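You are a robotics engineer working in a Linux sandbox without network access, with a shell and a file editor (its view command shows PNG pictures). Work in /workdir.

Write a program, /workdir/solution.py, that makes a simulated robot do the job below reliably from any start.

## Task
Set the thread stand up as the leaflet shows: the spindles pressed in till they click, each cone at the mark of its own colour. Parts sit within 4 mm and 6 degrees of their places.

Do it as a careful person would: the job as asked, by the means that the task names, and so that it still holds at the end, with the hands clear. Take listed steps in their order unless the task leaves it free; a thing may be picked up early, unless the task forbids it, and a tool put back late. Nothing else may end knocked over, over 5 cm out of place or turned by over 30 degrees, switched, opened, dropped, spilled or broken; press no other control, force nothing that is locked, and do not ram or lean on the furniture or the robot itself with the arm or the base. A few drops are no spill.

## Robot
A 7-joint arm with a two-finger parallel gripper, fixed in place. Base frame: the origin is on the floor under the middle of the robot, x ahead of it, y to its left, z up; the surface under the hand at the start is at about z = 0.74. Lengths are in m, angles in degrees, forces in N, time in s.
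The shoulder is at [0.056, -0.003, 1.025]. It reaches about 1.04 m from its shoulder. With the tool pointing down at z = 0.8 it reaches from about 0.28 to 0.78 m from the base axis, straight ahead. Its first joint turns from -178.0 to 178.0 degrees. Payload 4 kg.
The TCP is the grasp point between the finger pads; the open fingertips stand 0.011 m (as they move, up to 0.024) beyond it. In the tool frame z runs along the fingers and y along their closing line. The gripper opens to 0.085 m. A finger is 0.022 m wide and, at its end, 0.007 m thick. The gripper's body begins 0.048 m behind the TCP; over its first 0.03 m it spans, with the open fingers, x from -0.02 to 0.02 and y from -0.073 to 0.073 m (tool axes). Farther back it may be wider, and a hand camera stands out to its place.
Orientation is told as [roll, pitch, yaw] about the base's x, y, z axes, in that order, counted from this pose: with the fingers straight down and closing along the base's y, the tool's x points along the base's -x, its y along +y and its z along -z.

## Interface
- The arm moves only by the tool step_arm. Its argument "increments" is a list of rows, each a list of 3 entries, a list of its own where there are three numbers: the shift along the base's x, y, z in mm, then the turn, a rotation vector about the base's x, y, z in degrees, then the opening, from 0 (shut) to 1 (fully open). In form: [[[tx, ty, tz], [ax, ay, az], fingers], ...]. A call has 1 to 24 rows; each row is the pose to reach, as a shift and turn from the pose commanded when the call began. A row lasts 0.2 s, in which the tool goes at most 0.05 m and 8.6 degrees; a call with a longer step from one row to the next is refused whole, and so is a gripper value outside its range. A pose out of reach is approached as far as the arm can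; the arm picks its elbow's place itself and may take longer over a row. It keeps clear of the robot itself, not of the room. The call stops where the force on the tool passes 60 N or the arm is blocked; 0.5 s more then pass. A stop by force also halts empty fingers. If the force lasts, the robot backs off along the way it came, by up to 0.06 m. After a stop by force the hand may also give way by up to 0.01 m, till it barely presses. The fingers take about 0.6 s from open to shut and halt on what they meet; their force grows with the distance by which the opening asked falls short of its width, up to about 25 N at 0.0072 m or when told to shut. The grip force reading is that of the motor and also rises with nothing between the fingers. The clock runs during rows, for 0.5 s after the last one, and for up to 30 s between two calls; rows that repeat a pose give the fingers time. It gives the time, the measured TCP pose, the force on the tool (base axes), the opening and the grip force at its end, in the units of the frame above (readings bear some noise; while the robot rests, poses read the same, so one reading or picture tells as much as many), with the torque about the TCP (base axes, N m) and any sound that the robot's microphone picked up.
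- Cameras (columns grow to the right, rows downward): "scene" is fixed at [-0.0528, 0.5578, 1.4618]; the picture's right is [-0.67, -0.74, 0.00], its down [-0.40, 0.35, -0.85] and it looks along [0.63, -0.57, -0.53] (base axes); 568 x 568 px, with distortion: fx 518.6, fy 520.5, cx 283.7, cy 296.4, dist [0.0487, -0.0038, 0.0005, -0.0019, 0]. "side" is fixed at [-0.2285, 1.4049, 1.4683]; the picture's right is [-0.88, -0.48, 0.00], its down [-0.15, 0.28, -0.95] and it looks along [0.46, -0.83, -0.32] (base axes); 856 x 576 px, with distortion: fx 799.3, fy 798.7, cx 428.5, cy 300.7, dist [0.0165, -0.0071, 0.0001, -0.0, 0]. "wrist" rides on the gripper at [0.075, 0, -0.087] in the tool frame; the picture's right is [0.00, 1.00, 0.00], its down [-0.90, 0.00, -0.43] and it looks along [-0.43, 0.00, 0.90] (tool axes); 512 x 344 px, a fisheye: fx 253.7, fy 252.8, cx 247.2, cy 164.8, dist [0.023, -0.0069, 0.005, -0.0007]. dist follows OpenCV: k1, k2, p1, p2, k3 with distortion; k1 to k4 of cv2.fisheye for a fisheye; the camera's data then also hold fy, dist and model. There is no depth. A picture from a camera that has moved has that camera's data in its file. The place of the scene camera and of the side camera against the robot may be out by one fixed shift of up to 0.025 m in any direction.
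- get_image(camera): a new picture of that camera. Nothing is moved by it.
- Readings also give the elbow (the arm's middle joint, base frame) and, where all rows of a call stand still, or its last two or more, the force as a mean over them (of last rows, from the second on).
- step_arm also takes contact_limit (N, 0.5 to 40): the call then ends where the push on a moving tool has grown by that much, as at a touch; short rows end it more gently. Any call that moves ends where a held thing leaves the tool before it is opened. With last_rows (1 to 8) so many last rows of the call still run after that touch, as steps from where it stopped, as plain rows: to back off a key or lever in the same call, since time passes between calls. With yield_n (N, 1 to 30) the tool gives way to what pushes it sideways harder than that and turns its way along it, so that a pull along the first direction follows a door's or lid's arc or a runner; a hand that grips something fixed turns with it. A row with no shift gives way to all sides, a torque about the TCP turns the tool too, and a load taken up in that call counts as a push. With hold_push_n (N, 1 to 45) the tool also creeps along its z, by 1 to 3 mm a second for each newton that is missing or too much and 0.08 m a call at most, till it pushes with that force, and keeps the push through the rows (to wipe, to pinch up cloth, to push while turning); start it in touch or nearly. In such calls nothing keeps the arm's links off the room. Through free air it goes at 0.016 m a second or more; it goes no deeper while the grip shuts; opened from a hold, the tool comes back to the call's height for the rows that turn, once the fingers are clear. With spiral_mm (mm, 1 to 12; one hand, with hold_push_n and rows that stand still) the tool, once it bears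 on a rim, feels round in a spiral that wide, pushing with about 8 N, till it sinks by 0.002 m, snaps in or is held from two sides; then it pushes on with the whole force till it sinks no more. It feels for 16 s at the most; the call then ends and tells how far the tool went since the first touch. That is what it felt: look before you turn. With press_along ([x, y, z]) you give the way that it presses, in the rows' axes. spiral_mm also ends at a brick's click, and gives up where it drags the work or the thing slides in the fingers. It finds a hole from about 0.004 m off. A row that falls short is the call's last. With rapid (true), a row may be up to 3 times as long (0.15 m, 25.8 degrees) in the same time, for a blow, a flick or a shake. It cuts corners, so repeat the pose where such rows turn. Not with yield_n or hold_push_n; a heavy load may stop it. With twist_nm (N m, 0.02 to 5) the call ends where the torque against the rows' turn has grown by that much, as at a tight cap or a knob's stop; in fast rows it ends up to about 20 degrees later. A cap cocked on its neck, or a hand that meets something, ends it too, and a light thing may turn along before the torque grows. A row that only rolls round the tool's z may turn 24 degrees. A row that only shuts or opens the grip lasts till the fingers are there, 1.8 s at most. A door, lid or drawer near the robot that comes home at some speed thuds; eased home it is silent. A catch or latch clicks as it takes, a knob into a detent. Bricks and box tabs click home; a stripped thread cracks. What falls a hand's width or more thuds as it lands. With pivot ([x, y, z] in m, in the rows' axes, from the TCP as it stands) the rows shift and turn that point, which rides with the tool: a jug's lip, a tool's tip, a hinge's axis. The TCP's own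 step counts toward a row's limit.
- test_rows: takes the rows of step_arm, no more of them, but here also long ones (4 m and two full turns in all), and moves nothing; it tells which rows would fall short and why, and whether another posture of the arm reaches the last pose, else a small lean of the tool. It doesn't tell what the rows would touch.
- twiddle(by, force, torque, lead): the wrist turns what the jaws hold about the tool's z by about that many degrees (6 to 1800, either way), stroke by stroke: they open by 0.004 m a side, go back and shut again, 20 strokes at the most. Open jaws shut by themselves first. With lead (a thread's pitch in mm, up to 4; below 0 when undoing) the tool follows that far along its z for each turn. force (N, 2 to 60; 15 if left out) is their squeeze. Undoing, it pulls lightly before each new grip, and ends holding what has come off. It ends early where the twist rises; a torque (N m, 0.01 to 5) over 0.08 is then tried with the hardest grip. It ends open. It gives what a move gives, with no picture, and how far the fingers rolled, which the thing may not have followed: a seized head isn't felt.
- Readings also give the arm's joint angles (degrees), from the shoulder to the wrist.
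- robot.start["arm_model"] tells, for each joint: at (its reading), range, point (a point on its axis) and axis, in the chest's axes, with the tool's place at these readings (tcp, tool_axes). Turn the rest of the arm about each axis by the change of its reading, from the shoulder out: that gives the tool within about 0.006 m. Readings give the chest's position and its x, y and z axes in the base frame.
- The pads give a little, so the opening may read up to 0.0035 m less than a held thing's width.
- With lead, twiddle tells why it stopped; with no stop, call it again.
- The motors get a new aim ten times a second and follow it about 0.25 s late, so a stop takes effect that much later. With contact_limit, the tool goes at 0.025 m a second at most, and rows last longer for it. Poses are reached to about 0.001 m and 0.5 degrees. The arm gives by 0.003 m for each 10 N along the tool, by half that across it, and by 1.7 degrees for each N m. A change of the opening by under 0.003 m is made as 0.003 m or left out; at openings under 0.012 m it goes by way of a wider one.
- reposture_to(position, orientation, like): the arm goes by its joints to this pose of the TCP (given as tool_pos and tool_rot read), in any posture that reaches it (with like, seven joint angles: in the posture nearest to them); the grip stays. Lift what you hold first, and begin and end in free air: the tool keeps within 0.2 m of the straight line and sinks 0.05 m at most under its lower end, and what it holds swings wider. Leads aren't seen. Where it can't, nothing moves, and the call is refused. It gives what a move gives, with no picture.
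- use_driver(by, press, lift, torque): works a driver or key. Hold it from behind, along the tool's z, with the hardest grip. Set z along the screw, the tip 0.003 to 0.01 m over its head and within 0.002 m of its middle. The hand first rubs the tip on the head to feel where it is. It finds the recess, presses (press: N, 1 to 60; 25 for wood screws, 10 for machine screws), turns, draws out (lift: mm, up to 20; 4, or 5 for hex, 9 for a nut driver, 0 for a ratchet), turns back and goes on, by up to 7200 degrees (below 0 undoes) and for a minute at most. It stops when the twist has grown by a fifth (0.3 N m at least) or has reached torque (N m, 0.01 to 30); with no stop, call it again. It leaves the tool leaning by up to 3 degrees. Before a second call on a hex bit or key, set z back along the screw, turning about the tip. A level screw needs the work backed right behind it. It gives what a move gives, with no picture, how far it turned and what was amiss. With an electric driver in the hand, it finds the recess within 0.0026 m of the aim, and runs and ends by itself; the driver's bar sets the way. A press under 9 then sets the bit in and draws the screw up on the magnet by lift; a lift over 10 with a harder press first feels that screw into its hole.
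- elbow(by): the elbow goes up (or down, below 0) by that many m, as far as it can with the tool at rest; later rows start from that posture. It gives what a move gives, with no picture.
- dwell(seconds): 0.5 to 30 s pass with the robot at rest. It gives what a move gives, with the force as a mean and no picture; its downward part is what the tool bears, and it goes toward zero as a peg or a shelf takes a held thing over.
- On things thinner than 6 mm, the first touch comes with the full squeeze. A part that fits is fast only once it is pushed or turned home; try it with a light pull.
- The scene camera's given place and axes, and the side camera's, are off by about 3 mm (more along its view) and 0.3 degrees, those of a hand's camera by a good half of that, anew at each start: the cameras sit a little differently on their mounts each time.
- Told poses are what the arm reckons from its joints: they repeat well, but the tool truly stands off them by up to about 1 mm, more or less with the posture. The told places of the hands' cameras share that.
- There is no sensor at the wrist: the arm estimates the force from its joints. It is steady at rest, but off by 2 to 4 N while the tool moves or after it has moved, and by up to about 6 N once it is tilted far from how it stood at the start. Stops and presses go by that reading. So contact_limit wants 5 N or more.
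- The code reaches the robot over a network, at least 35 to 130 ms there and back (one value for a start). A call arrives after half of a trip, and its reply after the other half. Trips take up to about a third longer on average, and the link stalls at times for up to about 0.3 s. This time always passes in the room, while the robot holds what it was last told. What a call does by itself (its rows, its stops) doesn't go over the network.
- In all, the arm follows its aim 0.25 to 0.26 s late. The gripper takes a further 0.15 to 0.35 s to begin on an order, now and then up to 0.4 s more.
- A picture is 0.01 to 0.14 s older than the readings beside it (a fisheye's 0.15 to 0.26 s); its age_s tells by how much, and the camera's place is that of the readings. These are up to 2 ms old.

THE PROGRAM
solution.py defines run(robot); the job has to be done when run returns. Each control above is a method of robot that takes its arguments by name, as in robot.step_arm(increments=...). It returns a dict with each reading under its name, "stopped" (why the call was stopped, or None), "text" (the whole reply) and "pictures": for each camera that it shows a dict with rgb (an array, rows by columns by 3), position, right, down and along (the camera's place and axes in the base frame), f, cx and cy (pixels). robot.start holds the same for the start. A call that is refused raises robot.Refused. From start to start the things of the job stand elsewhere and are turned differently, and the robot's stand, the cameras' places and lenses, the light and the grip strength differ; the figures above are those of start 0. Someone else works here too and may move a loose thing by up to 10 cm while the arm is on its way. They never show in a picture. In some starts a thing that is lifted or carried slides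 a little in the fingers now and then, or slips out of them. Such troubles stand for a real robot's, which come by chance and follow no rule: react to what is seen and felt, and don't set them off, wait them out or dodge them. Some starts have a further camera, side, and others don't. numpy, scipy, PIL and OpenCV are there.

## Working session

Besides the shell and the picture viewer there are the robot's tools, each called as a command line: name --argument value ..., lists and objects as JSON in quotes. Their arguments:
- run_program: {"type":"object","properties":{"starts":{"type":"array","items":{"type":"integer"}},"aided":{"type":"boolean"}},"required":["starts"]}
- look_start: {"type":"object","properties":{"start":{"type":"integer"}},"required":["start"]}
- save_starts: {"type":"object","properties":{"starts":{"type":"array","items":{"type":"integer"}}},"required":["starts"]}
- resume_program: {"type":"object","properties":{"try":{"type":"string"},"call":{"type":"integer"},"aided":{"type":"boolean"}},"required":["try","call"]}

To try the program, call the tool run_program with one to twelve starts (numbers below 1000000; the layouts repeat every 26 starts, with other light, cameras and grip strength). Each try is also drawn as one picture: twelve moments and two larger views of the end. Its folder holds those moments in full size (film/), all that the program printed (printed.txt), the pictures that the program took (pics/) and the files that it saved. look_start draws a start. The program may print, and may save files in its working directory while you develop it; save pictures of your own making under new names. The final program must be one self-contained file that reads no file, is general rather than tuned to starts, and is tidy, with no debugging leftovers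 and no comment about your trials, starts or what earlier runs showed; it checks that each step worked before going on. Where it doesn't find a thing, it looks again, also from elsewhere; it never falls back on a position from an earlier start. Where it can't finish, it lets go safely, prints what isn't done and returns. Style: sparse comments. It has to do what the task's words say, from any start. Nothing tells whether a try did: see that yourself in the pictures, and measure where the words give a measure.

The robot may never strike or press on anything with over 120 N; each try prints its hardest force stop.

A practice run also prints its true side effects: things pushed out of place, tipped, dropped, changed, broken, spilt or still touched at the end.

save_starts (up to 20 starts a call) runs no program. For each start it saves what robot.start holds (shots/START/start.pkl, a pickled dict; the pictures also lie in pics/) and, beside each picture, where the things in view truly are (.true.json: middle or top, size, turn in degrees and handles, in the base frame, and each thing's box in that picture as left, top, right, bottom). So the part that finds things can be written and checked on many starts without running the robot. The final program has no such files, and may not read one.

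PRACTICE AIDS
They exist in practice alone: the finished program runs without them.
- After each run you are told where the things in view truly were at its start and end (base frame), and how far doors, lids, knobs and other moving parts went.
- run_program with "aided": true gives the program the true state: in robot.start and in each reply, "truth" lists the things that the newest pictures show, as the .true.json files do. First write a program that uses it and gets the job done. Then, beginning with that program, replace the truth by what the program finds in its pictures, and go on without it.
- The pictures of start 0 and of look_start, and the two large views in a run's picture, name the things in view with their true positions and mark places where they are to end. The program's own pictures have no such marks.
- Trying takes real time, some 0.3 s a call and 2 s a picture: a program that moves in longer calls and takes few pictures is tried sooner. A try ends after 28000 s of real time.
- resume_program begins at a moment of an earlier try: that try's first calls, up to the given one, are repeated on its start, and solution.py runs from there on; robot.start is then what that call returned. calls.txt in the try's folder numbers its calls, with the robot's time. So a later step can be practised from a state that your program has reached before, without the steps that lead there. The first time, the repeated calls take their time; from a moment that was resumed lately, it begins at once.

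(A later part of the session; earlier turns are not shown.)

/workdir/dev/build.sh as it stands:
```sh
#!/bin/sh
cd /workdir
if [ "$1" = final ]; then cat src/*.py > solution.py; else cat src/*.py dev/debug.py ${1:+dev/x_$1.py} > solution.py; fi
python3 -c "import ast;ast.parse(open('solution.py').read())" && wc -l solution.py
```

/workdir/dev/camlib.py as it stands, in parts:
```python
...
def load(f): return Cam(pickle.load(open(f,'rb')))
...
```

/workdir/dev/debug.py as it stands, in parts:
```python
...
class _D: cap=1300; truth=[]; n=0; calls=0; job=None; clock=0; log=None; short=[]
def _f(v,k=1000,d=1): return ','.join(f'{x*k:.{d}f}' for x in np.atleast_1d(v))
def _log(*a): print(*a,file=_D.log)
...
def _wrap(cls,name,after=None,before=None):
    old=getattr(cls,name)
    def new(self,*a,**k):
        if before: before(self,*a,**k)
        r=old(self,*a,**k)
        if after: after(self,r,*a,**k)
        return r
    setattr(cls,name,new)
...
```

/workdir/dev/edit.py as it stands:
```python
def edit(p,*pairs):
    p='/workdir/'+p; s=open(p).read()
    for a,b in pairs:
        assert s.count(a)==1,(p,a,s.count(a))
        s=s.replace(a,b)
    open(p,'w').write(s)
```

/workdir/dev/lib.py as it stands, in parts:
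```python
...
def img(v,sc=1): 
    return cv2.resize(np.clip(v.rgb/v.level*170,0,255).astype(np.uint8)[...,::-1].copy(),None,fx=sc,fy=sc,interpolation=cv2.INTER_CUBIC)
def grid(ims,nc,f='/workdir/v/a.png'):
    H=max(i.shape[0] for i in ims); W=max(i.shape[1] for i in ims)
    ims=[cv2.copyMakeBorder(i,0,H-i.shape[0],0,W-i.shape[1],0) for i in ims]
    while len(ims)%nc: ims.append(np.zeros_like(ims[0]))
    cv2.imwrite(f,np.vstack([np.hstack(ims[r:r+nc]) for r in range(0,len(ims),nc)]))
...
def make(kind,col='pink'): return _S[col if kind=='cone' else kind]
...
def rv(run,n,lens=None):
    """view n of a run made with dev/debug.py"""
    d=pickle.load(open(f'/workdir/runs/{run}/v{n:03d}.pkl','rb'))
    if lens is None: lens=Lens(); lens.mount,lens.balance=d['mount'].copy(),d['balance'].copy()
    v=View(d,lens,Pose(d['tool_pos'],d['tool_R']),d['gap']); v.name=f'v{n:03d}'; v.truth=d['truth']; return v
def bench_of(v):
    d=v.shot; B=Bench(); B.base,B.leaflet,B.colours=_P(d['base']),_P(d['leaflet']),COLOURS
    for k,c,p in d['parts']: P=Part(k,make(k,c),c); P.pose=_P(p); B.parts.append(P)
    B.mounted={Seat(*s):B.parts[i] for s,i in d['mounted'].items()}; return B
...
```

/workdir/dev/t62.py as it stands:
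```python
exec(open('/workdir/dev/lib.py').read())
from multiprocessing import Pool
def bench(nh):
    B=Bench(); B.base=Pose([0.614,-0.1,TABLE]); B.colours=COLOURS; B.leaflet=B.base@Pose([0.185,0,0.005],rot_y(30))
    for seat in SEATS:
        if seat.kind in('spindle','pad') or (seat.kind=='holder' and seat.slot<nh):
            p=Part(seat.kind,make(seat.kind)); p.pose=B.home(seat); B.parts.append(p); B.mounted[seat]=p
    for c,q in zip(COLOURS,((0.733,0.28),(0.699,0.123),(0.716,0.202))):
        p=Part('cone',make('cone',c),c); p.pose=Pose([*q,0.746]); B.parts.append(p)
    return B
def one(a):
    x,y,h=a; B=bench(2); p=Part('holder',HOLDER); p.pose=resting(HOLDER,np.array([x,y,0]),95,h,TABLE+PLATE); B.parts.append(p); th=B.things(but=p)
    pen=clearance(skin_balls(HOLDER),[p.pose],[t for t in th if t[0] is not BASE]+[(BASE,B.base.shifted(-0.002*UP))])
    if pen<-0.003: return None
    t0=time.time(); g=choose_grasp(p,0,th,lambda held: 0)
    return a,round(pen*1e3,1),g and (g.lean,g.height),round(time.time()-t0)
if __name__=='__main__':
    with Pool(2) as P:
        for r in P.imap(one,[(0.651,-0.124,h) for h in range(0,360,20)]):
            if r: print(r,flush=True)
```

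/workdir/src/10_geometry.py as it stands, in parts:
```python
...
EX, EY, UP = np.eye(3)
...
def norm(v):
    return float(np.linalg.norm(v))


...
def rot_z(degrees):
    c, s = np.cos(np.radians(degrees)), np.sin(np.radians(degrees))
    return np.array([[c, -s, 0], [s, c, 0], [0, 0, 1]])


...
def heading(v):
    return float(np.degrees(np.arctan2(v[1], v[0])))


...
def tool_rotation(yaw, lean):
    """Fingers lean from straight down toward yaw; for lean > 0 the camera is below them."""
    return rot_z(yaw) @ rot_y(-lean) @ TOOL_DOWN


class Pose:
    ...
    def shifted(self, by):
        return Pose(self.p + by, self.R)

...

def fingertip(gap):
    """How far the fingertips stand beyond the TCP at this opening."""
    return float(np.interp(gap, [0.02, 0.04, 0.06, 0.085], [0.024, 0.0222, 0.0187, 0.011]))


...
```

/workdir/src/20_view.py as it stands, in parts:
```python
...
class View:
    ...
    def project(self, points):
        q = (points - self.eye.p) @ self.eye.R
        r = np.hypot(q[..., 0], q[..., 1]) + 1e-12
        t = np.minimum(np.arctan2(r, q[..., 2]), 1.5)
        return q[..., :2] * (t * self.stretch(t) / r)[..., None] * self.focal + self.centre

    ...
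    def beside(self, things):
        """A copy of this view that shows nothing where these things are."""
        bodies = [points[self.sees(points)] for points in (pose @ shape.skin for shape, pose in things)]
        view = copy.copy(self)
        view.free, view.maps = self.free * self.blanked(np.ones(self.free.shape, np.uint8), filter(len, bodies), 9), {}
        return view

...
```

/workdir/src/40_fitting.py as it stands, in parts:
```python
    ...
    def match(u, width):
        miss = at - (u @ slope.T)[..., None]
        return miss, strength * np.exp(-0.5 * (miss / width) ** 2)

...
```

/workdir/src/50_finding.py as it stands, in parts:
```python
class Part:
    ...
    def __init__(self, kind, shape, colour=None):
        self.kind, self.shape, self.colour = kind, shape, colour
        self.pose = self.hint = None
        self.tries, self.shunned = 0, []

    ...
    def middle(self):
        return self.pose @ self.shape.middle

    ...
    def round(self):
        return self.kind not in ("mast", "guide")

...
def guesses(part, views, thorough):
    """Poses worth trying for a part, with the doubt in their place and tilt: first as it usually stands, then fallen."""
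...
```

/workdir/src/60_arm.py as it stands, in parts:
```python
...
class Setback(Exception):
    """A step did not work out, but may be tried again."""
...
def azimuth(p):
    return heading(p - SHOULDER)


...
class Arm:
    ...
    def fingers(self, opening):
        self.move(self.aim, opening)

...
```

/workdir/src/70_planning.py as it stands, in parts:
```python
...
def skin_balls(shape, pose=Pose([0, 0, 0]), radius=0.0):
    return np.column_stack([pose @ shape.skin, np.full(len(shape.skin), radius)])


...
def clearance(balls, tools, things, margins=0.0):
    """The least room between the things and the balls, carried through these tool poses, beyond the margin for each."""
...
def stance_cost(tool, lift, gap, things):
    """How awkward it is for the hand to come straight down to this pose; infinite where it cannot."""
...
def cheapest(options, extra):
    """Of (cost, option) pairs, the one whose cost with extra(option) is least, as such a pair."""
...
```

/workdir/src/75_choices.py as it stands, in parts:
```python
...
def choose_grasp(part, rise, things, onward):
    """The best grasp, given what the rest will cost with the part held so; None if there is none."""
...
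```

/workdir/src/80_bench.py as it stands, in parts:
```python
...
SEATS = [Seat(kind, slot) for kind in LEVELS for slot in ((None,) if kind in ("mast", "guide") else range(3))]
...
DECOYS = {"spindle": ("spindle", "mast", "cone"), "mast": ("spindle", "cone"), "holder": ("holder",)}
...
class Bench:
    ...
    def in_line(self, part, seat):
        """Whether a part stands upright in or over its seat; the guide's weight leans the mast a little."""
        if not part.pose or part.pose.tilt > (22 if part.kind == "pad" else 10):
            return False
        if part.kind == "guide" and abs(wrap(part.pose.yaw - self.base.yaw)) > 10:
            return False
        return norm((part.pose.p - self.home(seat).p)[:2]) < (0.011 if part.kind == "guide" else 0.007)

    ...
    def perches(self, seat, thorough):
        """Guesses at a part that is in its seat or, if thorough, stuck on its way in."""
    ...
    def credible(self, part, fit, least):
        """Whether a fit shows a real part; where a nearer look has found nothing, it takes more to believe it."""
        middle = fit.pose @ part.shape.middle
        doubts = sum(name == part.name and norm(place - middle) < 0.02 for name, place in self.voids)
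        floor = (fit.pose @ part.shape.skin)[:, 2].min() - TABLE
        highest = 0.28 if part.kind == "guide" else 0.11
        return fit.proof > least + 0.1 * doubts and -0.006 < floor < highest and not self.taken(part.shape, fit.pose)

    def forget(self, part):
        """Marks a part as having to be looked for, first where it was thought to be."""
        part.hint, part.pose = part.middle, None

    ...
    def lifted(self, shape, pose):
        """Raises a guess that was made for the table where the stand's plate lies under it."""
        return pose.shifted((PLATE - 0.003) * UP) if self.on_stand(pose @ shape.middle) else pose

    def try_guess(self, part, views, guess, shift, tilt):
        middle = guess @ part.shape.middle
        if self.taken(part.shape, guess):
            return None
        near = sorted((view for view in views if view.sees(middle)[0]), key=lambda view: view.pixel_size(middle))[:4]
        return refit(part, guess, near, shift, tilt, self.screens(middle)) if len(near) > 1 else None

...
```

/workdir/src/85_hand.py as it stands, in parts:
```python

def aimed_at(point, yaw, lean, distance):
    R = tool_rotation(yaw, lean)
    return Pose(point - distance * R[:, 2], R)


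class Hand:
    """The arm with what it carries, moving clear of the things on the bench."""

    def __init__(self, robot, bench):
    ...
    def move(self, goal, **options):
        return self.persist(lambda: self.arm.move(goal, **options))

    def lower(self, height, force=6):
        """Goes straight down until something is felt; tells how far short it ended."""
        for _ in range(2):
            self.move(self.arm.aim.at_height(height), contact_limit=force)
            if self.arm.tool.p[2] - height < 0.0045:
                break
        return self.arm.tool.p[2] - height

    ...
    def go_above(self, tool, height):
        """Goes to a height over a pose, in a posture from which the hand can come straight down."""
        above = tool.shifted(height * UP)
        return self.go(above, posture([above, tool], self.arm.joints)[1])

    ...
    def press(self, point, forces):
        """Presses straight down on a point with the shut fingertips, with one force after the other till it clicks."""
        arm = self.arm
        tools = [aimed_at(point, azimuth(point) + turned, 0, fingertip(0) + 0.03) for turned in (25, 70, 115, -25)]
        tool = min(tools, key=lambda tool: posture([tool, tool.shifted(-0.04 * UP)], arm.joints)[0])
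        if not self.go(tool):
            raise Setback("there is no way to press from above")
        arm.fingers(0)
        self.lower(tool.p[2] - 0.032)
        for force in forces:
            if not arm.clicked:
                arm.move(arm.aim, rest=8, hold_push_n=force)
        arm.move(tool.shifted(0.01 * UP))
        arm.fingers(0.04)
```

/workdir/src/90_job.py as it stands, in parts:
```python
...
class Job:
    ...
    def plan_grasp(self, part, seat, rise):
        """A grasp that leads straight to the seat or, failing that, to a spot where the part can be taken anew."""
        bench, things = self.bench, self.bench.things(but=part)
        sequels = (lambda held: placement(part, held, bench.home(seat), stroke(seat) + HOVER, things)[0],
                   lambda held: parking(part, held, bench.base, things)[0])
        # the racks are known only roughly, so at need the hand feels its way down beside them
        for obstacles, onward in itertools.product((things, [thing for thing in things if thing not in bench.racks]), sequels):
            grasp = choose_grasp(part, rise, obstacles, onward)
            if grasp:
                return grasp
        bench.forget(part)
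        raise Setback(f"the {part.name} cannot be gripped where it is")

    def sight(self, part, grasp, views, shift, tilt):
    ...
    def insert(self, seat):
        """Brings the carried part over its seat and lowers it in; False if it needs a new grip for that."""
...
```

```bash
cd /workdir && cp -r src /tmp/src_before_drag && cat > /tmp/e.py <<'EOF'
import sys; sys.path.insert(0,'dev')
from edit import edit
edit('src/50_finding.py',("self.tries, self.shunned = 0, []","self.tries, self.cramped, self.shunned = 0, 0, []"))
edit('src/85_hand.py',
('''

def aimed_at(point, yaw, lean, distance):
    R = tool_rotation(yaw, lean)
    return Pose(point - distance * R[:, 2], R)
''',''),
('''        arm.move(tool.shifted(0.01 * UP))
        arm.fingers(0.04)
''','''        arm.move(tool.shifted(0.01 * UP))
        arm.fingers(0.04)

    def drag(self, tool, shift):
        """Bears lightly on what lies under the shut fingertips at this pose, and draws it along."""
        arm = self.arm
        arm.fingers(0)
        if self.go_above(tool, 0.04) and self.lower(tool.p[2] - 0.005) < 0.015:
            arm.move(arm.aim.shifted(shift), step=0.004, hold_push_n=6, press_along=[0, 0, -1])
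'''))
edit('src/10_geometry.py',('''

def fingertip(gap):''','''

def aimed_at(point, yaw, lean, distance):
    R = tool_rotation(yaw, lean)
    return Pose(point - distance * R[:, 2], R)


def fingertip(gap):'''))
open('src/75_choices.py','a').write('''

def way_out(part, things):
    """How to drag a part from a tight spot to one where it can be gripped: the tool's pose on it and the shift, or None."""
    points, balls, shares = part.pose @ part.shape.skin, skin_balls(part.shape), np.linspace(0, 1, 9)
    top = np.r_[part.middle[:2], points[np.linalg.norm((points - part.middle)[:, :2], axis=1) < 0.02, 2].max()]
    tools = [aimed_at(top, azimuth(top) + turned, lean, fingertip(0)) for turned in range(-40, 180, 30) for lean in (0, 15, -15)]
    tools = [(stance_cost(tool, 0.04, 0, things), tool) for tool in tools]
    options = []
    for toward, length in itertools.product(range(0, 360, 15), (0.03, 0.05, 0.075)):
        shift = rot_z(toward) @ [length, 0, 0]
        rooms = np.array([clearance(balls, [part.pose.shifted(share * shift)], things) for share in shares])
        if rooms.min() > min(0, rooms[0]) - 0.004:
            options.append((10 * length - 500 * np.minimum(rooms, 0.002).mean() + 1, shift))
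    for _, shift in sorted(options, key=lambda option: option[0])[:24]:
        moved = copy.copy(part)
        moved.pose = part.pose.shifted(shift)
        _, tool = cheapest(tools, lambda tool: max(stance_cost(tool.shifted(share * shift), 0.04, 0, things) for share in shares[2::2]))
        if tool and choose_grasp(moved, 0, things, lambda held: 0):
            return tool, shift
    return None
''')
edit('src/90_job.py',('''        bench.forget(part)
        raise Setback(f"the {part.name} cannot be gripped where it is")
''','''        part.cramped += 1
        free_to_slide = not bench.in_line(part, seat) and (part.pose.tilt > 45 or not part.rod)
        way = part.cramped > 1 and free_to_slide and way_out(part, things)
        if way:
            self.hand.drag(*way)
        bench.forget(part)
        raise Setback(f"the {part.name} cannot be gripped where it is")
'''))
EOF
python3 /tmp/e.py && sed -i 's/10 \* length - 500 \* np.minimum(rooms, 0.002).mean() + 1/10 * length - 500 * np.minimum(rooms, 0.002).mean()/' src/75_choices.py && sed -i 's/g=choose_grasp(p,0,th,lambda held: 0)/g=way_out(p,th)/; s/g and (g.lean,g.height)/g and (g[1]*1e3,g[0].p*1e3,round(angle(g[0].axis,-UP)))/' dev/t62.py && timeout 550 python3 dev/t62.py; head -5 src/85_hand.py
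```

```text
((0.651, -0.124, 0), np.float64(-2.0), (array([ 15.  , -25.98,   0.  ]), array([ 651. , -124. ,  814.1]), 0), 4)
((0.651, -0.124, 100), np.float64(-0.3), (array([ -7.76, -28.98,   0.  ]), array([ 656.77, -126.31,  813.29]), 15), 2)
((0.651, -0.124, 120), np.float64(-1.2), (array([  7.76, -28.98,   0.  ]), array([ 651. , -124. ,  814.1]), 0), 2)
((0.651, -0.124, 140), np.float64(-1.2), (array([  7.76, -28.98,   0.  ]), array([ 651. , -124. ,  814.1]), 0), 4)
((0.651, -0.124, 160), np.float64(-0.0), (array([  7.76, -28.98,   0.  ]), array([ 651. , -124. ,  814.1]), 0), 5)
((0.651, -0.124, 280), np.float64(-2.1), (array([ -7.76, -28.98,   0.  ]), array([ 656.77, -126.31,  813.29]), 15), 2)
((0.651, -0.124, 300), np.float64(-2.8), (array([ 12.94, -48.3 ,   0.  ]), array([ 654.84, -128.88,  813.29]), 15), 2)
((0.651, -0.124, 320), np.float64(-2.8), (array([ 15.  , -25.98,   0.  ]), array([ 651. , -124. ,  814.1]), 0), 1)
((0.651, -0.124, 340), np.float64(-2.0), (array([ 43.3, -25. ,   0. ]), array([ 651. , -124. ,  814.1]), 0), 2)


class Hand:
    """The arm with what it carries, moving clear of the things on the bench."""
```

```bash
cd /workdir && sed -i 's/range(0, 360, 15), (0.03, 0.05, 0.075))/range(0, 360, 15), (0.045, 0.075))/' src/75_choices.py && cat >> dev/debug.py <<'EOF'
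_wrap(Hand,'drag',None,lambda s,tool,shift:(_log(' drag',_f(tool.p),_f(shift)),_D.short.append('drag')))
EOF
cat > dev/x_long.py <<'EOF'

_D.cap=2600
EOF
dev/build.sh long
```

```text
1852 solution.py
```

resume_program --try "025_start203" --call 591 --aided true

```text
refused: call: 1 to 589 in that try
```

resume_program --try "025_start203" --call 589 --aided true

```text
start 203: the program ran to its end; ended at 2354 s after 518 calls; force stops 0; side effects: none; picture: runs/026_start203/film.png
truly, at the start (base frame, m): guide mast middle [0.665, -0.366, 0.871], turned -77.0 degrees; thread guide middle [0.592, -0.443, 0.758], turned -77.0 degrees; felt pad middle [0.547, 0.319, 0.758], turned -102.0 degrees; cone holder middle [0.626, 0.437, 0.762], turned -55.0 degrees; teal thread cone middle [0.716, 0.202, 0.8], turned -102.0 degrees; felt pad middle [0.53, 0.241, 0.758], turned -102.0 degrees; cone holder middle [0.635, 0.324, 0.768], turned 32.0 degrees; pink thread cone middle [0.699, 0.123, 0.8], turned -102.0 degrees; felt pad middle [0.514, 0.163, 0.758], turned -102.0 degrees; cone holder middle [0.563, 0.136, 0.768], turned -85.0 degrees; yellow thread cone middle [0.733, 0.28, 0.8], turned -102.0 degrees; spool spindle middle [0.506, -0.391, 0.793], turned -77.0 degrees; spool spindle middle [0.522, -0.459, 0.793], turned -77.0 degrees; spool spindle middle [0.537, -0.527, 0.793], turned -77.0 degrees; thread stand base middle [0.628, -0.1, 0.763], turned -90.0 degrees; cone tray middle [0.633, 0.219, 0.752], turned -102.0 degrees
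truly, at the end (base frame, m): guide mast middle [0.664, -0.366, 0.871], turned -77.0 degrees; thread guide middle [0.591, -0.443, 0.758], turned -77.0 degrees; felt pad middle [0.614, -0.1, 0.763], turned -142.0 degrees; cone holder middle [0.519, 0.35, 0.759], turned -102.0 degrees; teal thread cone middle [0.694, 0.215, 0.8], turned -99.0 degrees; felt pad middle [0.614, -0.2, 0.763], turned -147.0 degrees; cone holder middle [0.614, -0.2, 0.788], turned -8.0 degrees; pink thread cone middle [0.681, 0.137, 0.8], turned -99.0 degrees; felt pad middle [0.614, 0.0, 0.763], turned 53.0 degrees; cone holder middle [0.76, -0.153, 0.753], turned -14.0 degrees; yellow thread cone middle [0.707, 0.294, 0.8], turned -99.0 degrees; spool spindle middle [0.614, -0.2, 0.793], turned 179.0 degrees; spool spindle middle [0.614, 0.0, 0.793], turned -37.0 degrees; spool spindle middle [0.614, -0.1, 0.793], turned -47.0 degrees
Trying again: the spindle is not where it was seen.
Trying again: the spindle is not where it was seen.
Trying again: the spindle is not where it was seen.
Trying again: the spindle is not where it was seen.
Trying again: the spindle cannot be gripped where it is.
Trying again: the spindle cannot be gripped where it is.
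Trying again: the spindle cannot be gripped where it is.
Trying again: the spindle cannot be gripped where it is.
Trying again: the spindle cannot be gripped where it is.
Trying again: the spindle is not where it was seen.
Trying again: the fingers missed the spindle.
Trying again: the spindle is not where it was seen.
Giving up: the spindle is nowhere to be seen.
Not done: spindle at the yellow mark, holder at the pink mark, holder at the teal mark, cone at the yellow mark, cone at the pink mark, cone at the teal mark, mast, guide.
t 2354.3 pics 201 cpu 578 {'search': 11}
```

```bash
cd /workdir && grep -vE "^      #|base True|pic v|go failed|REFUSED" runs/026_start203/log.txt | cut -c1-150 | head -75
```

```text
calib 6 2.1,-0.6,-0.8,-0.0,-1.1,3.4 base 613.7,-103.0,740.0 -0.32 sup 0.61 None
calib 12 3.6,0.4,-0.3,0.2,-0.3,1.3 base 614.3,-101.2,740.7 -0.18 sup 0.66 779.8,-103.9,744.1
  detect yellow cone at 709.5,293.7,799.2 tilt 0.2 ERR 2.5,-0.3,-0.8 truetilt 0
  detect pink cone at 681.3,135.4,800.7 tilt 0.0 ERR 0.3,-1.6,0.7 truetilt 0
  detect teal cone at 695.0,214.3,800.5 tilt 0.2 ERR 1.0,-0.7,0.5 truetilt 0
  detect holder at 520.5,349.3,760.4 tilt 93.6 head 1 ERR 1.5,-0.7,1.4 truetilt 95
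  detect holder at 761.3,-155.1,753.2 tilt 94.4 head 76 ERR 1.3,-2.1,0.2 truetilt 95
  detect holder at 615.5,-202.0,785.4 tilt 0.2 ERR 1.5,-2.0,-2.6 truetilt 0
  detect pad at 614.5,-100.8,763.3 tilt 1.0 ERR 0.5,-0.8,0.3 truetilt 0
  detect pad at 615.3,-202.2,761.4 tilt 0.2 ERR 1.3,-2.2,-1.6 truetilt 0
  detect pad at 614.5,-1.5,763.9 tilt 1.8 ERR 0.5,-1.5,0.9 truetilt 0
  detect guide at 590.1,-445.8,757.2 tilt 0.3 yaw 12.5 ERR -0.9,-2.8,-0.8 truetilt 0 trueyaw 13.0
  detect mast at 651.3,-366.4,875.0 tilt 0.3 yaw 13.4 ERR -12.7,-0.4,4.0 truetilt 0 trueyaw 13.0
  detect spindle at 447.4,147.9,793.3 tilt 0.3 ERR -166.6,147.9,0.3 truetilt 0
  detect spindle at 614.3,-100.9,793.7 tilt 0.2 ERR 0.3,-0.9,0.7 truetilt 0
  detect spindle at 614.4,-1.5,793.7 tilt 0.3 ERR 0.4,-1.5,0.7 truetilt 0
resumed with [('spindle', 1), ('spindle', 2), ('pad', 0), ('pad', 1), ('pad', 2), ('holder', 0)]
== mount spindle ('spindle', 0) try 1 t 1253.8 call 35
 plan spindle lean 20 h 0.08 at 447.4,147.9,793.3 tilt 0.3 ERR -166.6,147.9,0.3 truetilt 0
  track spindle proof 0.06 by 0.06,0.06 len 183,215 at 444.8,149.3,797.8 tilt 0.1 ERR -169.2,149.3,4.8 truetilt 0 LOST
!! SETBACK the spindle is not where it was seen call 43
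== search spindle call 44
  detect spindle None
  detect spindle at 458.1,208.9,793.8 tilt 0.4 ERR -155.9,208.9,0.8 truetilt 0
== mount spindle ('spindle', 0) try 2 t 1329.0 call 63
 plan spindle lean 20 h 0.08 at 458.1,208.9,793.8 tilt 0.4 ERR -155.9,208.9,0.8 truetilt 0
  track spindle proof 0.07 by 0.07,0.09 len 180,210 at 453.0,218.4,795.2 tilt 0.2 ERR -161.0,218.4,2.2 truetilt 0 LOST
!! SETBACK the spindle is not where it was seen call 69
== search spindle call 70
  detect spindle at 803.1,104.0,794.0 tilt 0.1 ERR 189.1,104.0,1.0 truetilt 0
== mount spindle ('spindle', 0) try 3 t 1362.8 call 77
 plan spindle lean 20 h 0.08 at 803.1,104.0,794.0 tilt 0.1 ERR 189.1,104.0,1.0 truetilt 0
  track spindle proof 0.23 by 0.17,0.39 len 186,218 at 809.2,104.0,792.9 tilt 8.5 ERR 195.2,104.0,-0.1 truetilt 0 
!! SETBACK the spindle is not where it was seen call 88
== search spindle call 89
  detect spindle None
  detect spindle at 463.8,237.8,791.2 tilt 0.0 ERR -150.2,237.8,-1.8 truetilt 0
== mount spindle ('spindle', 0) try 4 t 1429.9 call 112
 plan spindle lean 20 h 0.08 at 463.8,237.8,791.2 tilt 0.0 ERR -150.2,237.8,-1.8 truetilt 0
  track spindle proof 0.07 by 0.06,0.07 len 173,207 at 463.4,236.2,788.1 tilt 0.2 ERR -150.6,236.2,-4.9 truetilt 0 LOST
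!! SETBACK the spindle is not where it was seen call 120
== search spindle call 121
  detect spindle None
  detect spindle None
  detect spindle None
  detect spindle None
  detect spindle None
  detect spindle None
  detect spindle None
  detect spindle at 777.1,-238.8,753.2 tilt 70.1 head 136 ERR 163.1,-38.8,-39.8 truetilt 0
== mount spindle ('spindle', 0) try 5 t 1585.0 call 186
!! SETBACK the spindle cannot be gripped where it is call 187
== search spindle call 188
  detect spindle at 778.9,-217.7,756.5 tilt 68.8 head 103 ERR 164.9,-17.7,-36.5 truetilt 0
== mount spindle ('spindle', 0) try 6 t 1614.4 call 198
!! SETBACK the spindle cannot be gripped where it is call 199
== search spindle call 200
  detect spindle at 778.7,-217.8,756.8 tilt 71.7 head 101 ERR 164.7,-17.8,-36.2 truetilt 0
== mount spindle ('spindle', 0) try 7 t 1644.8 call 207
!! SETBACK the spindle cannot be gripped where it is call 208
== search spindle call 209
  detect spindle at 779.2,-215.3,756.2 tilt 67.2 head 103 ERR 165.2,-15.3,-36.8 truetilt 0
== mount spindle ('spindle', 0) try 8 t 1675.0 call 216
!! SETBACK the spindle cannot be gripped where it is call 217
== search spindle call 218
  detect spindle at 780.2,-220.8,753.5 tilt 73.3 head 100 ERR 166.2,-20.8,-39.5 truetilt 0
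== mount spindle ('spindle', 0) try 9 t 1705.6 call 225
!! SETBACK the spindle cannot be gripped where it is call 226
== search spindle call 227
  detect spindle None
  detect spindle at 453.2,183.3,793.6 tilt 0.3 ERR -160.8,183.3,0.6 truetilt 0
== mount spindle ('spindle', 0) try 10 t 1760.2 call 247
 plan spindle lean 20 h 0.08 at 453.2,183.3,793.6 tilt 0.3 ERR -160.8,183.3,0.6 truetilt 0
  track spindle proof 0.08 by 0.07,0.10 len 181,215 at 447.4,185.5,797.5 tilt 0.2 ERR -166.6,185.5,4.5 truetilt 0 LOST
!! SETBACK the spindle is not where it was seen call 254
```

```bash
cd /workdir && cat > dev/t63.py <<'EOF'
exec(open('/workdir/dev/lib.py').read())
import re
from multiprocessing import Pool
DN={'spool spindle':'spindle','guide mast':'mast'}
def episodes(run):
    pics=[]; ins=False
    for l in open(f'/workdir/runs/{run}/log.txt'):
        if l.startswith('=='): pics=[]; ins=l.startswith('== search')
        m=re.match(r' +pic v(\d+)',l)
        if m: pics.append(int(m[1]))
        m=re.match(r'  detect (\w+)',l)
        if m and ins and pics:
            if m[1] in('spindle','mast'): yield run,m[1],tuple(pics)
            pics=[]
def one(a):
    run,kind,ns=a; V=[rv(run,n) for n in ns]; B=bench_of(V[0]); L=[p for p in B.parts if not p.pose and p.kind==kind]
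    if not L: return a,None
    p=L[0]; T=[t for v in V for t in v.truth if DN.get(t['name'])==kind]; out=[]; t0=time.time()
    known=[(q.shape,q.pose) for q in B.parts if q.pose and q.kind in DECOYS[kind]]; shown=[v.beside(known) for v in V]
    for th in (False,True):
        tries=[(B.lifted(p.shape,pose),*d) for pose,*d in guesses(p,shown,th)]+[g for s in SEATS if s.kind==kind for g in B.perches(s,th)]
        for f in filter(None,[B.try_guess(p,shown,*g) for g in tries]):
            if B.credible(p,f,0.12):
                m=f.pose@p.shape.middle; out.append((th,min([norm(m-t['centre']) for t in T]+[1]),f.proof,f.pose.tilt,m,f.pose.p,f.pose.R,f.by_view))
    return a,out,time.time()-t0
if __name__=='__main__':
    E=[]
    for pat in sys.argv[2:]:
        for r in sorted(glob.glob('/workdir/runs/'+pat)):
            if os.path.exists(r+'/log.txt'): E+=list(episodes(os.path.basename(r)))[:14]
    print(len(E),flush=True); R=[]
    with Pool(2) as P:
        for r in P.imap(one,E):
            if r[1] is None: continue
            R.append(r); a,o,t=r
            def best(f): 
                c=[x for x in o if f(x)]; x=max(c,key=lambda x:x[2]) if c else None
                return f'{x[2]:.2f}/{x[3]:3.0f}' if x else '   -    '
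            print(a[0],a[1][0],a[2][0],len(a[2]),'true',best(lambda x:x[1]<.012),'F1',best(lambda x:x[1]>=.012 and not x[0]),'F2',best(lambda x:x[1]>=.012 and x[0]),f'{t:.0f}s',flush=True)
    pickle.dump(R,open(sys.argv[1],'wb'))
EOF
timeout 570 python3 dev/t63.py /tmp/r1.pk '016_*' '018_start24' '026_*'
```

```text
23
016_start11 s 19 3 true 0.60/ 89 F1 0.12/  0 F2 0.50/ 91 41s
016_start11 m 171 3 true 0.45/  0 F1 0.24/  1 F2 0.79/ 90 13s
016_start11 m 188 3 true    -     F1 0.23/  4 F2 0.68/ 90 12s
016_start16 s 30 3 true 0.40/ 87 F1    -     F2 0.23/111 29s
016_start16 m 163 3 true 0.52/  0 F1 0.23/  1 F2 0.70/ 90 15s
016_start19 s 24 3 true 0.26/ 90 F1    -     F2 0.15/110 41s
016_start21 s 24 3 true 0.41/  0 F1    -     F2 0.15/ 77 37s
016_start21 m 167 3 true 0.52/  0 F1 0.21/  0 F2 0.56/ 91 17s
018_start24 s 18 3 true 0.42/ 90 F1    -     F2 0.27/ 73 40s
026_start203 s 15 3 true    -     F1 0.14/  0 F2    -     9s
026_start203 s 18 6 true    -     F1 0.25/  0 F2 0.26/ 67 40s
026_start203 s 26 3 true    -     F1 0.21/  0 F2    -     10s
026_start203 s 31 3 true    -     F1    -     F2    -     10s
026_start203 s 34 6 true    -     F1 0.24/  0 F2 0.18/ 63 32s
026_start203 s 42 3 true    -     F1    -     F2    -     8s
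026_start203 s 45 6 true    -     F1 0.22/  0 F2 0.16/ 63 37s
026_start203 s 51 3 true    -     F1    -     F2    -     10s
026_start203 s 54 3 true    -     F1    -     F2    -     6s
026_start203 s 57 3 true    -     F1 0.16/  0 F2    -     11s
026_start203 s 60 3 true    -     F1    -     F2    -     8s
026_start203 s 63 3 true    -     F1    -     F2    -     8s
026_start203 s 66 3 true    -     F1    -     F2 0.34/ 70 6s
026_start203 s 69 3 true    -     F1 0.16/  2 F2 0.49/ 69 17s
```

```bash
cd /workdir && cat > dev/t64.py <<'EOF'
exec(open('/workdir/dev/lib.py').read())
R=pickle.load(open('/tmp/r1.pk','rb')); ims=[]
for (run,kind,ns),o,t in R:
    F=sorted([x for x in o if x[1]>=.012 and x[2]>0.33],key=lambda x:-x[2]); K=[]
    for x in F:
        if all(norm(x[4]-k[4])>0.04 for k in K): K.append(x)
    if not K: continue
    print(run,kind,ns[0],[(round(x[2],2),round(x[3]),(x[4]*1e3).round().tolist(),round(heading(x[6][:,2])),round(x[1]*1e3)) for x in K[:4]])
    v=rv(run,ns[1]); im=img(v,1)
    for x in K[:3]:
        po=Pose(x[5],x[6]); a,b=v.project(po@np.array([[0,0,0],[0,0,make(kind).height]])); 
        for q in (a,b): cv2.circle(im,tuple(int(c) for c in q),6,(0,255,0) if x is K[0] else (0,0,255),1)
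    cv2.putText(im,f'{run} {ns[1]}',(3,14),0,0.5,(0,0,255),1); ims.append(im)
grid(ims[:6],3)
EOF
python3 dev/t64.py
```

```text
016_start11 spindle 19 [(np.float64(0.5), 91, [644.0, -45.0, 765.0], 55, 13)]
016_start11 mast 171 [(np.float64(0.79), 90, [681.0, 383.0, 742.0], 169, 611)]
016_start11 mast 188 [(np.float64(0.68), 90, [682.0, 382.0, 742.0], 169, 456), (np.float64(0.43), 89, [619.0, 136.0, 760.0], 168, 231), (np.float64(0.4), 91, [487.0, 299.0, 745.0], 78, 422)]
016_start16 mast 163 [(np.float64(0.7), 90, [548.0, 162.0, 740.0], 168, 419), (np.float64(0.63), 91, [678.0, 383.0, 745.0], 167, 614)]
016_start21 mast 167 [(np.float64(0.56), 91, [486.0, 245.0, 746.0], 78, 444)]
026_start203 spindle 66 [(np.float64(0.34), 70, [777.0, -239.0, 753.0], 136, 172)]
026_start203 spindle 69 [(np.float64(0.49), 69, [779.0, -218.0, 757.0], 103, 170)]
```

View /workdir/v/a.png

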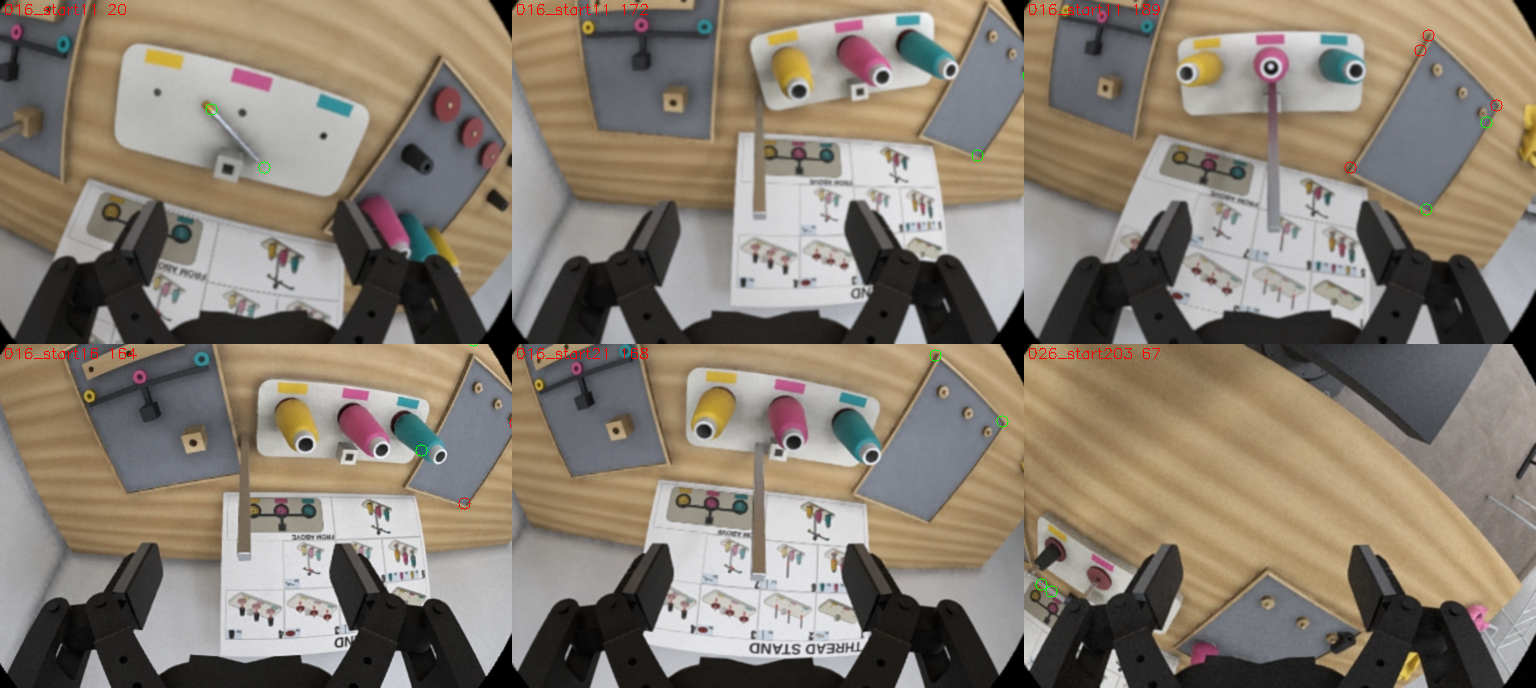

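```bash
cd /workdir && timeout 400 python3 dev/t63.py /tmp/r2.pk '015_start13' '015_start19' '013_*' '012_*' | cut -c1-100; grep -l "detect mast.*tilt \(8\|9\)" runs/*/log.txt; cat dev/x_mast.py
```

```text
17
015_start13 s 18 3 true 0.32/  0 F1    -     F2 0.21/ 68 31s
015_start13 m 191 3 true 0.71/ 97 F1 0.12/  0 F2 0.68/ 92 12s
015_start19 s 13 3 true 0.36/  0 F1    -     F2    -     37s
015_start19 s 27 3 true 0.30/ 90 F1    -     F2 0.16/ 62 50s
015_start19 s 46 3 true 0.30/ 91 F1    -     F2 0.19/101 37s
015_start19 s 56 3 true 0.45/ 90 F1    -     F2 0.38/ 61 41s
015_start19 s 61 3 true 0.57/ 88 F1    -     F2 0.49/ 60 29s
015_start19 s 66 3 true 0.52/ 90 F1    -     F2 0.44/ 73 40s
015_start19 s 71 3 true 0.57/ 90 F1 0.16/  0 F2 0.49/ 62 39s
015_start19 s 76 3 true 0.60/ 93 F1    -     F2 0.52/ 64 41s
015_start19 s 81 3 true 0.58/ 89 F1    -     F2 0.48/ 64 45s
015_start19 s 86 3 true 0.45/ 90 F1    -     F2 0.38/ 59 39s
015_start19 s 91 3 true    -     F1 0.13/  0 F2    -     5s
015_start19 s 94 6 true 0.40/ 89 F1    -     F2    -     56s
015_start19 s 100 3 true    -     F1 0.12/  1 F2    -     6s
015_start19 s 103 3 true    -     F1    -     F2    -     2s
013_start1 m 18 3 true 0.75/ 80 F1 0.13/  1 F2 0.67/ 81 12s
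runs/013_start1/log.txt
runs/015_start13/log.txt

_mount=Job.mount
def _T(tag): _log('   TRUTH',tag,[(t['name'],t['centre'],t.get('tilt')) for t in _D.truth if t['name'] in('guide mast','thread guide')])
def _mnt(s,part,seat):
    _mount(s,part,seat); _T('mounted')
    if seat.kind in('mast','guide'):
        s.arm.clicked=False
        s.hand.press(part.pose@(part.shape.height*UP),(20,45)); _log('  PRESS clicked',s.arm.clicked); s.measure(part,seat); _T('pressed')
Job.mount=_mnt
_sink=Job.sink
def _snk(s,seat,h):
    r=_sink(s,seat,h)
    if seat.kind=='guide':
        a=s.arm.aim; s.arm.look(); _T('sunk')
        s.arm.move(a.shifted(.006*EX),contact_limit=8); s.arm.look(); _T('pushed'); s.arm.move(a,step=.003); s.arm.look(); _T('back')
    return r
Job.sink=_snk
_search=Job.search; _gb=Job.get_bearings
def _bear(s):
    Job.search=lambda s,p:None; _gb(s); Job.search=_search; B=s.bench; B.mounted={}
    for seat in SEATS[:12]:
        p=B.suited(seat)[0]; p.pose=B.home(seat); B.mounted[seat]=p
    B.racks=[r for r in B.racks if r[0] is RACKS['mast']]
Job.get_bearings=_bear
_D.cap=900
```

```bash
cd /workdir && ls && wc -l src/*.py && cat dev/build.sh
```

```text
dev
pics
runs
shots
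solution.py
src
start0
tab.py
v
  130 src/10_geometry.py
  141 src/20_view.py
  113 src/30_shapes.py
  126 src/40_fitting.py
  183 src/50_finding.py
  115 src/60_arm.py
  145 src/70_planning.py
   95 src/75_choices.py
  168 src/80_bench.py
  190 src/85_hand.py
  363 src/90_job.py
 1769 total
#!/bin/sh
cd /workdir
if [ "$1" = final ]; then cat src/*.py > solution.py; else cat src/*.py dev/debug.py ${1:+dev/x_$1.py} > solution.py; fi
python3 -c "import ast;ast.parse(open('solution.py').read())" && wc -l solution.py
```

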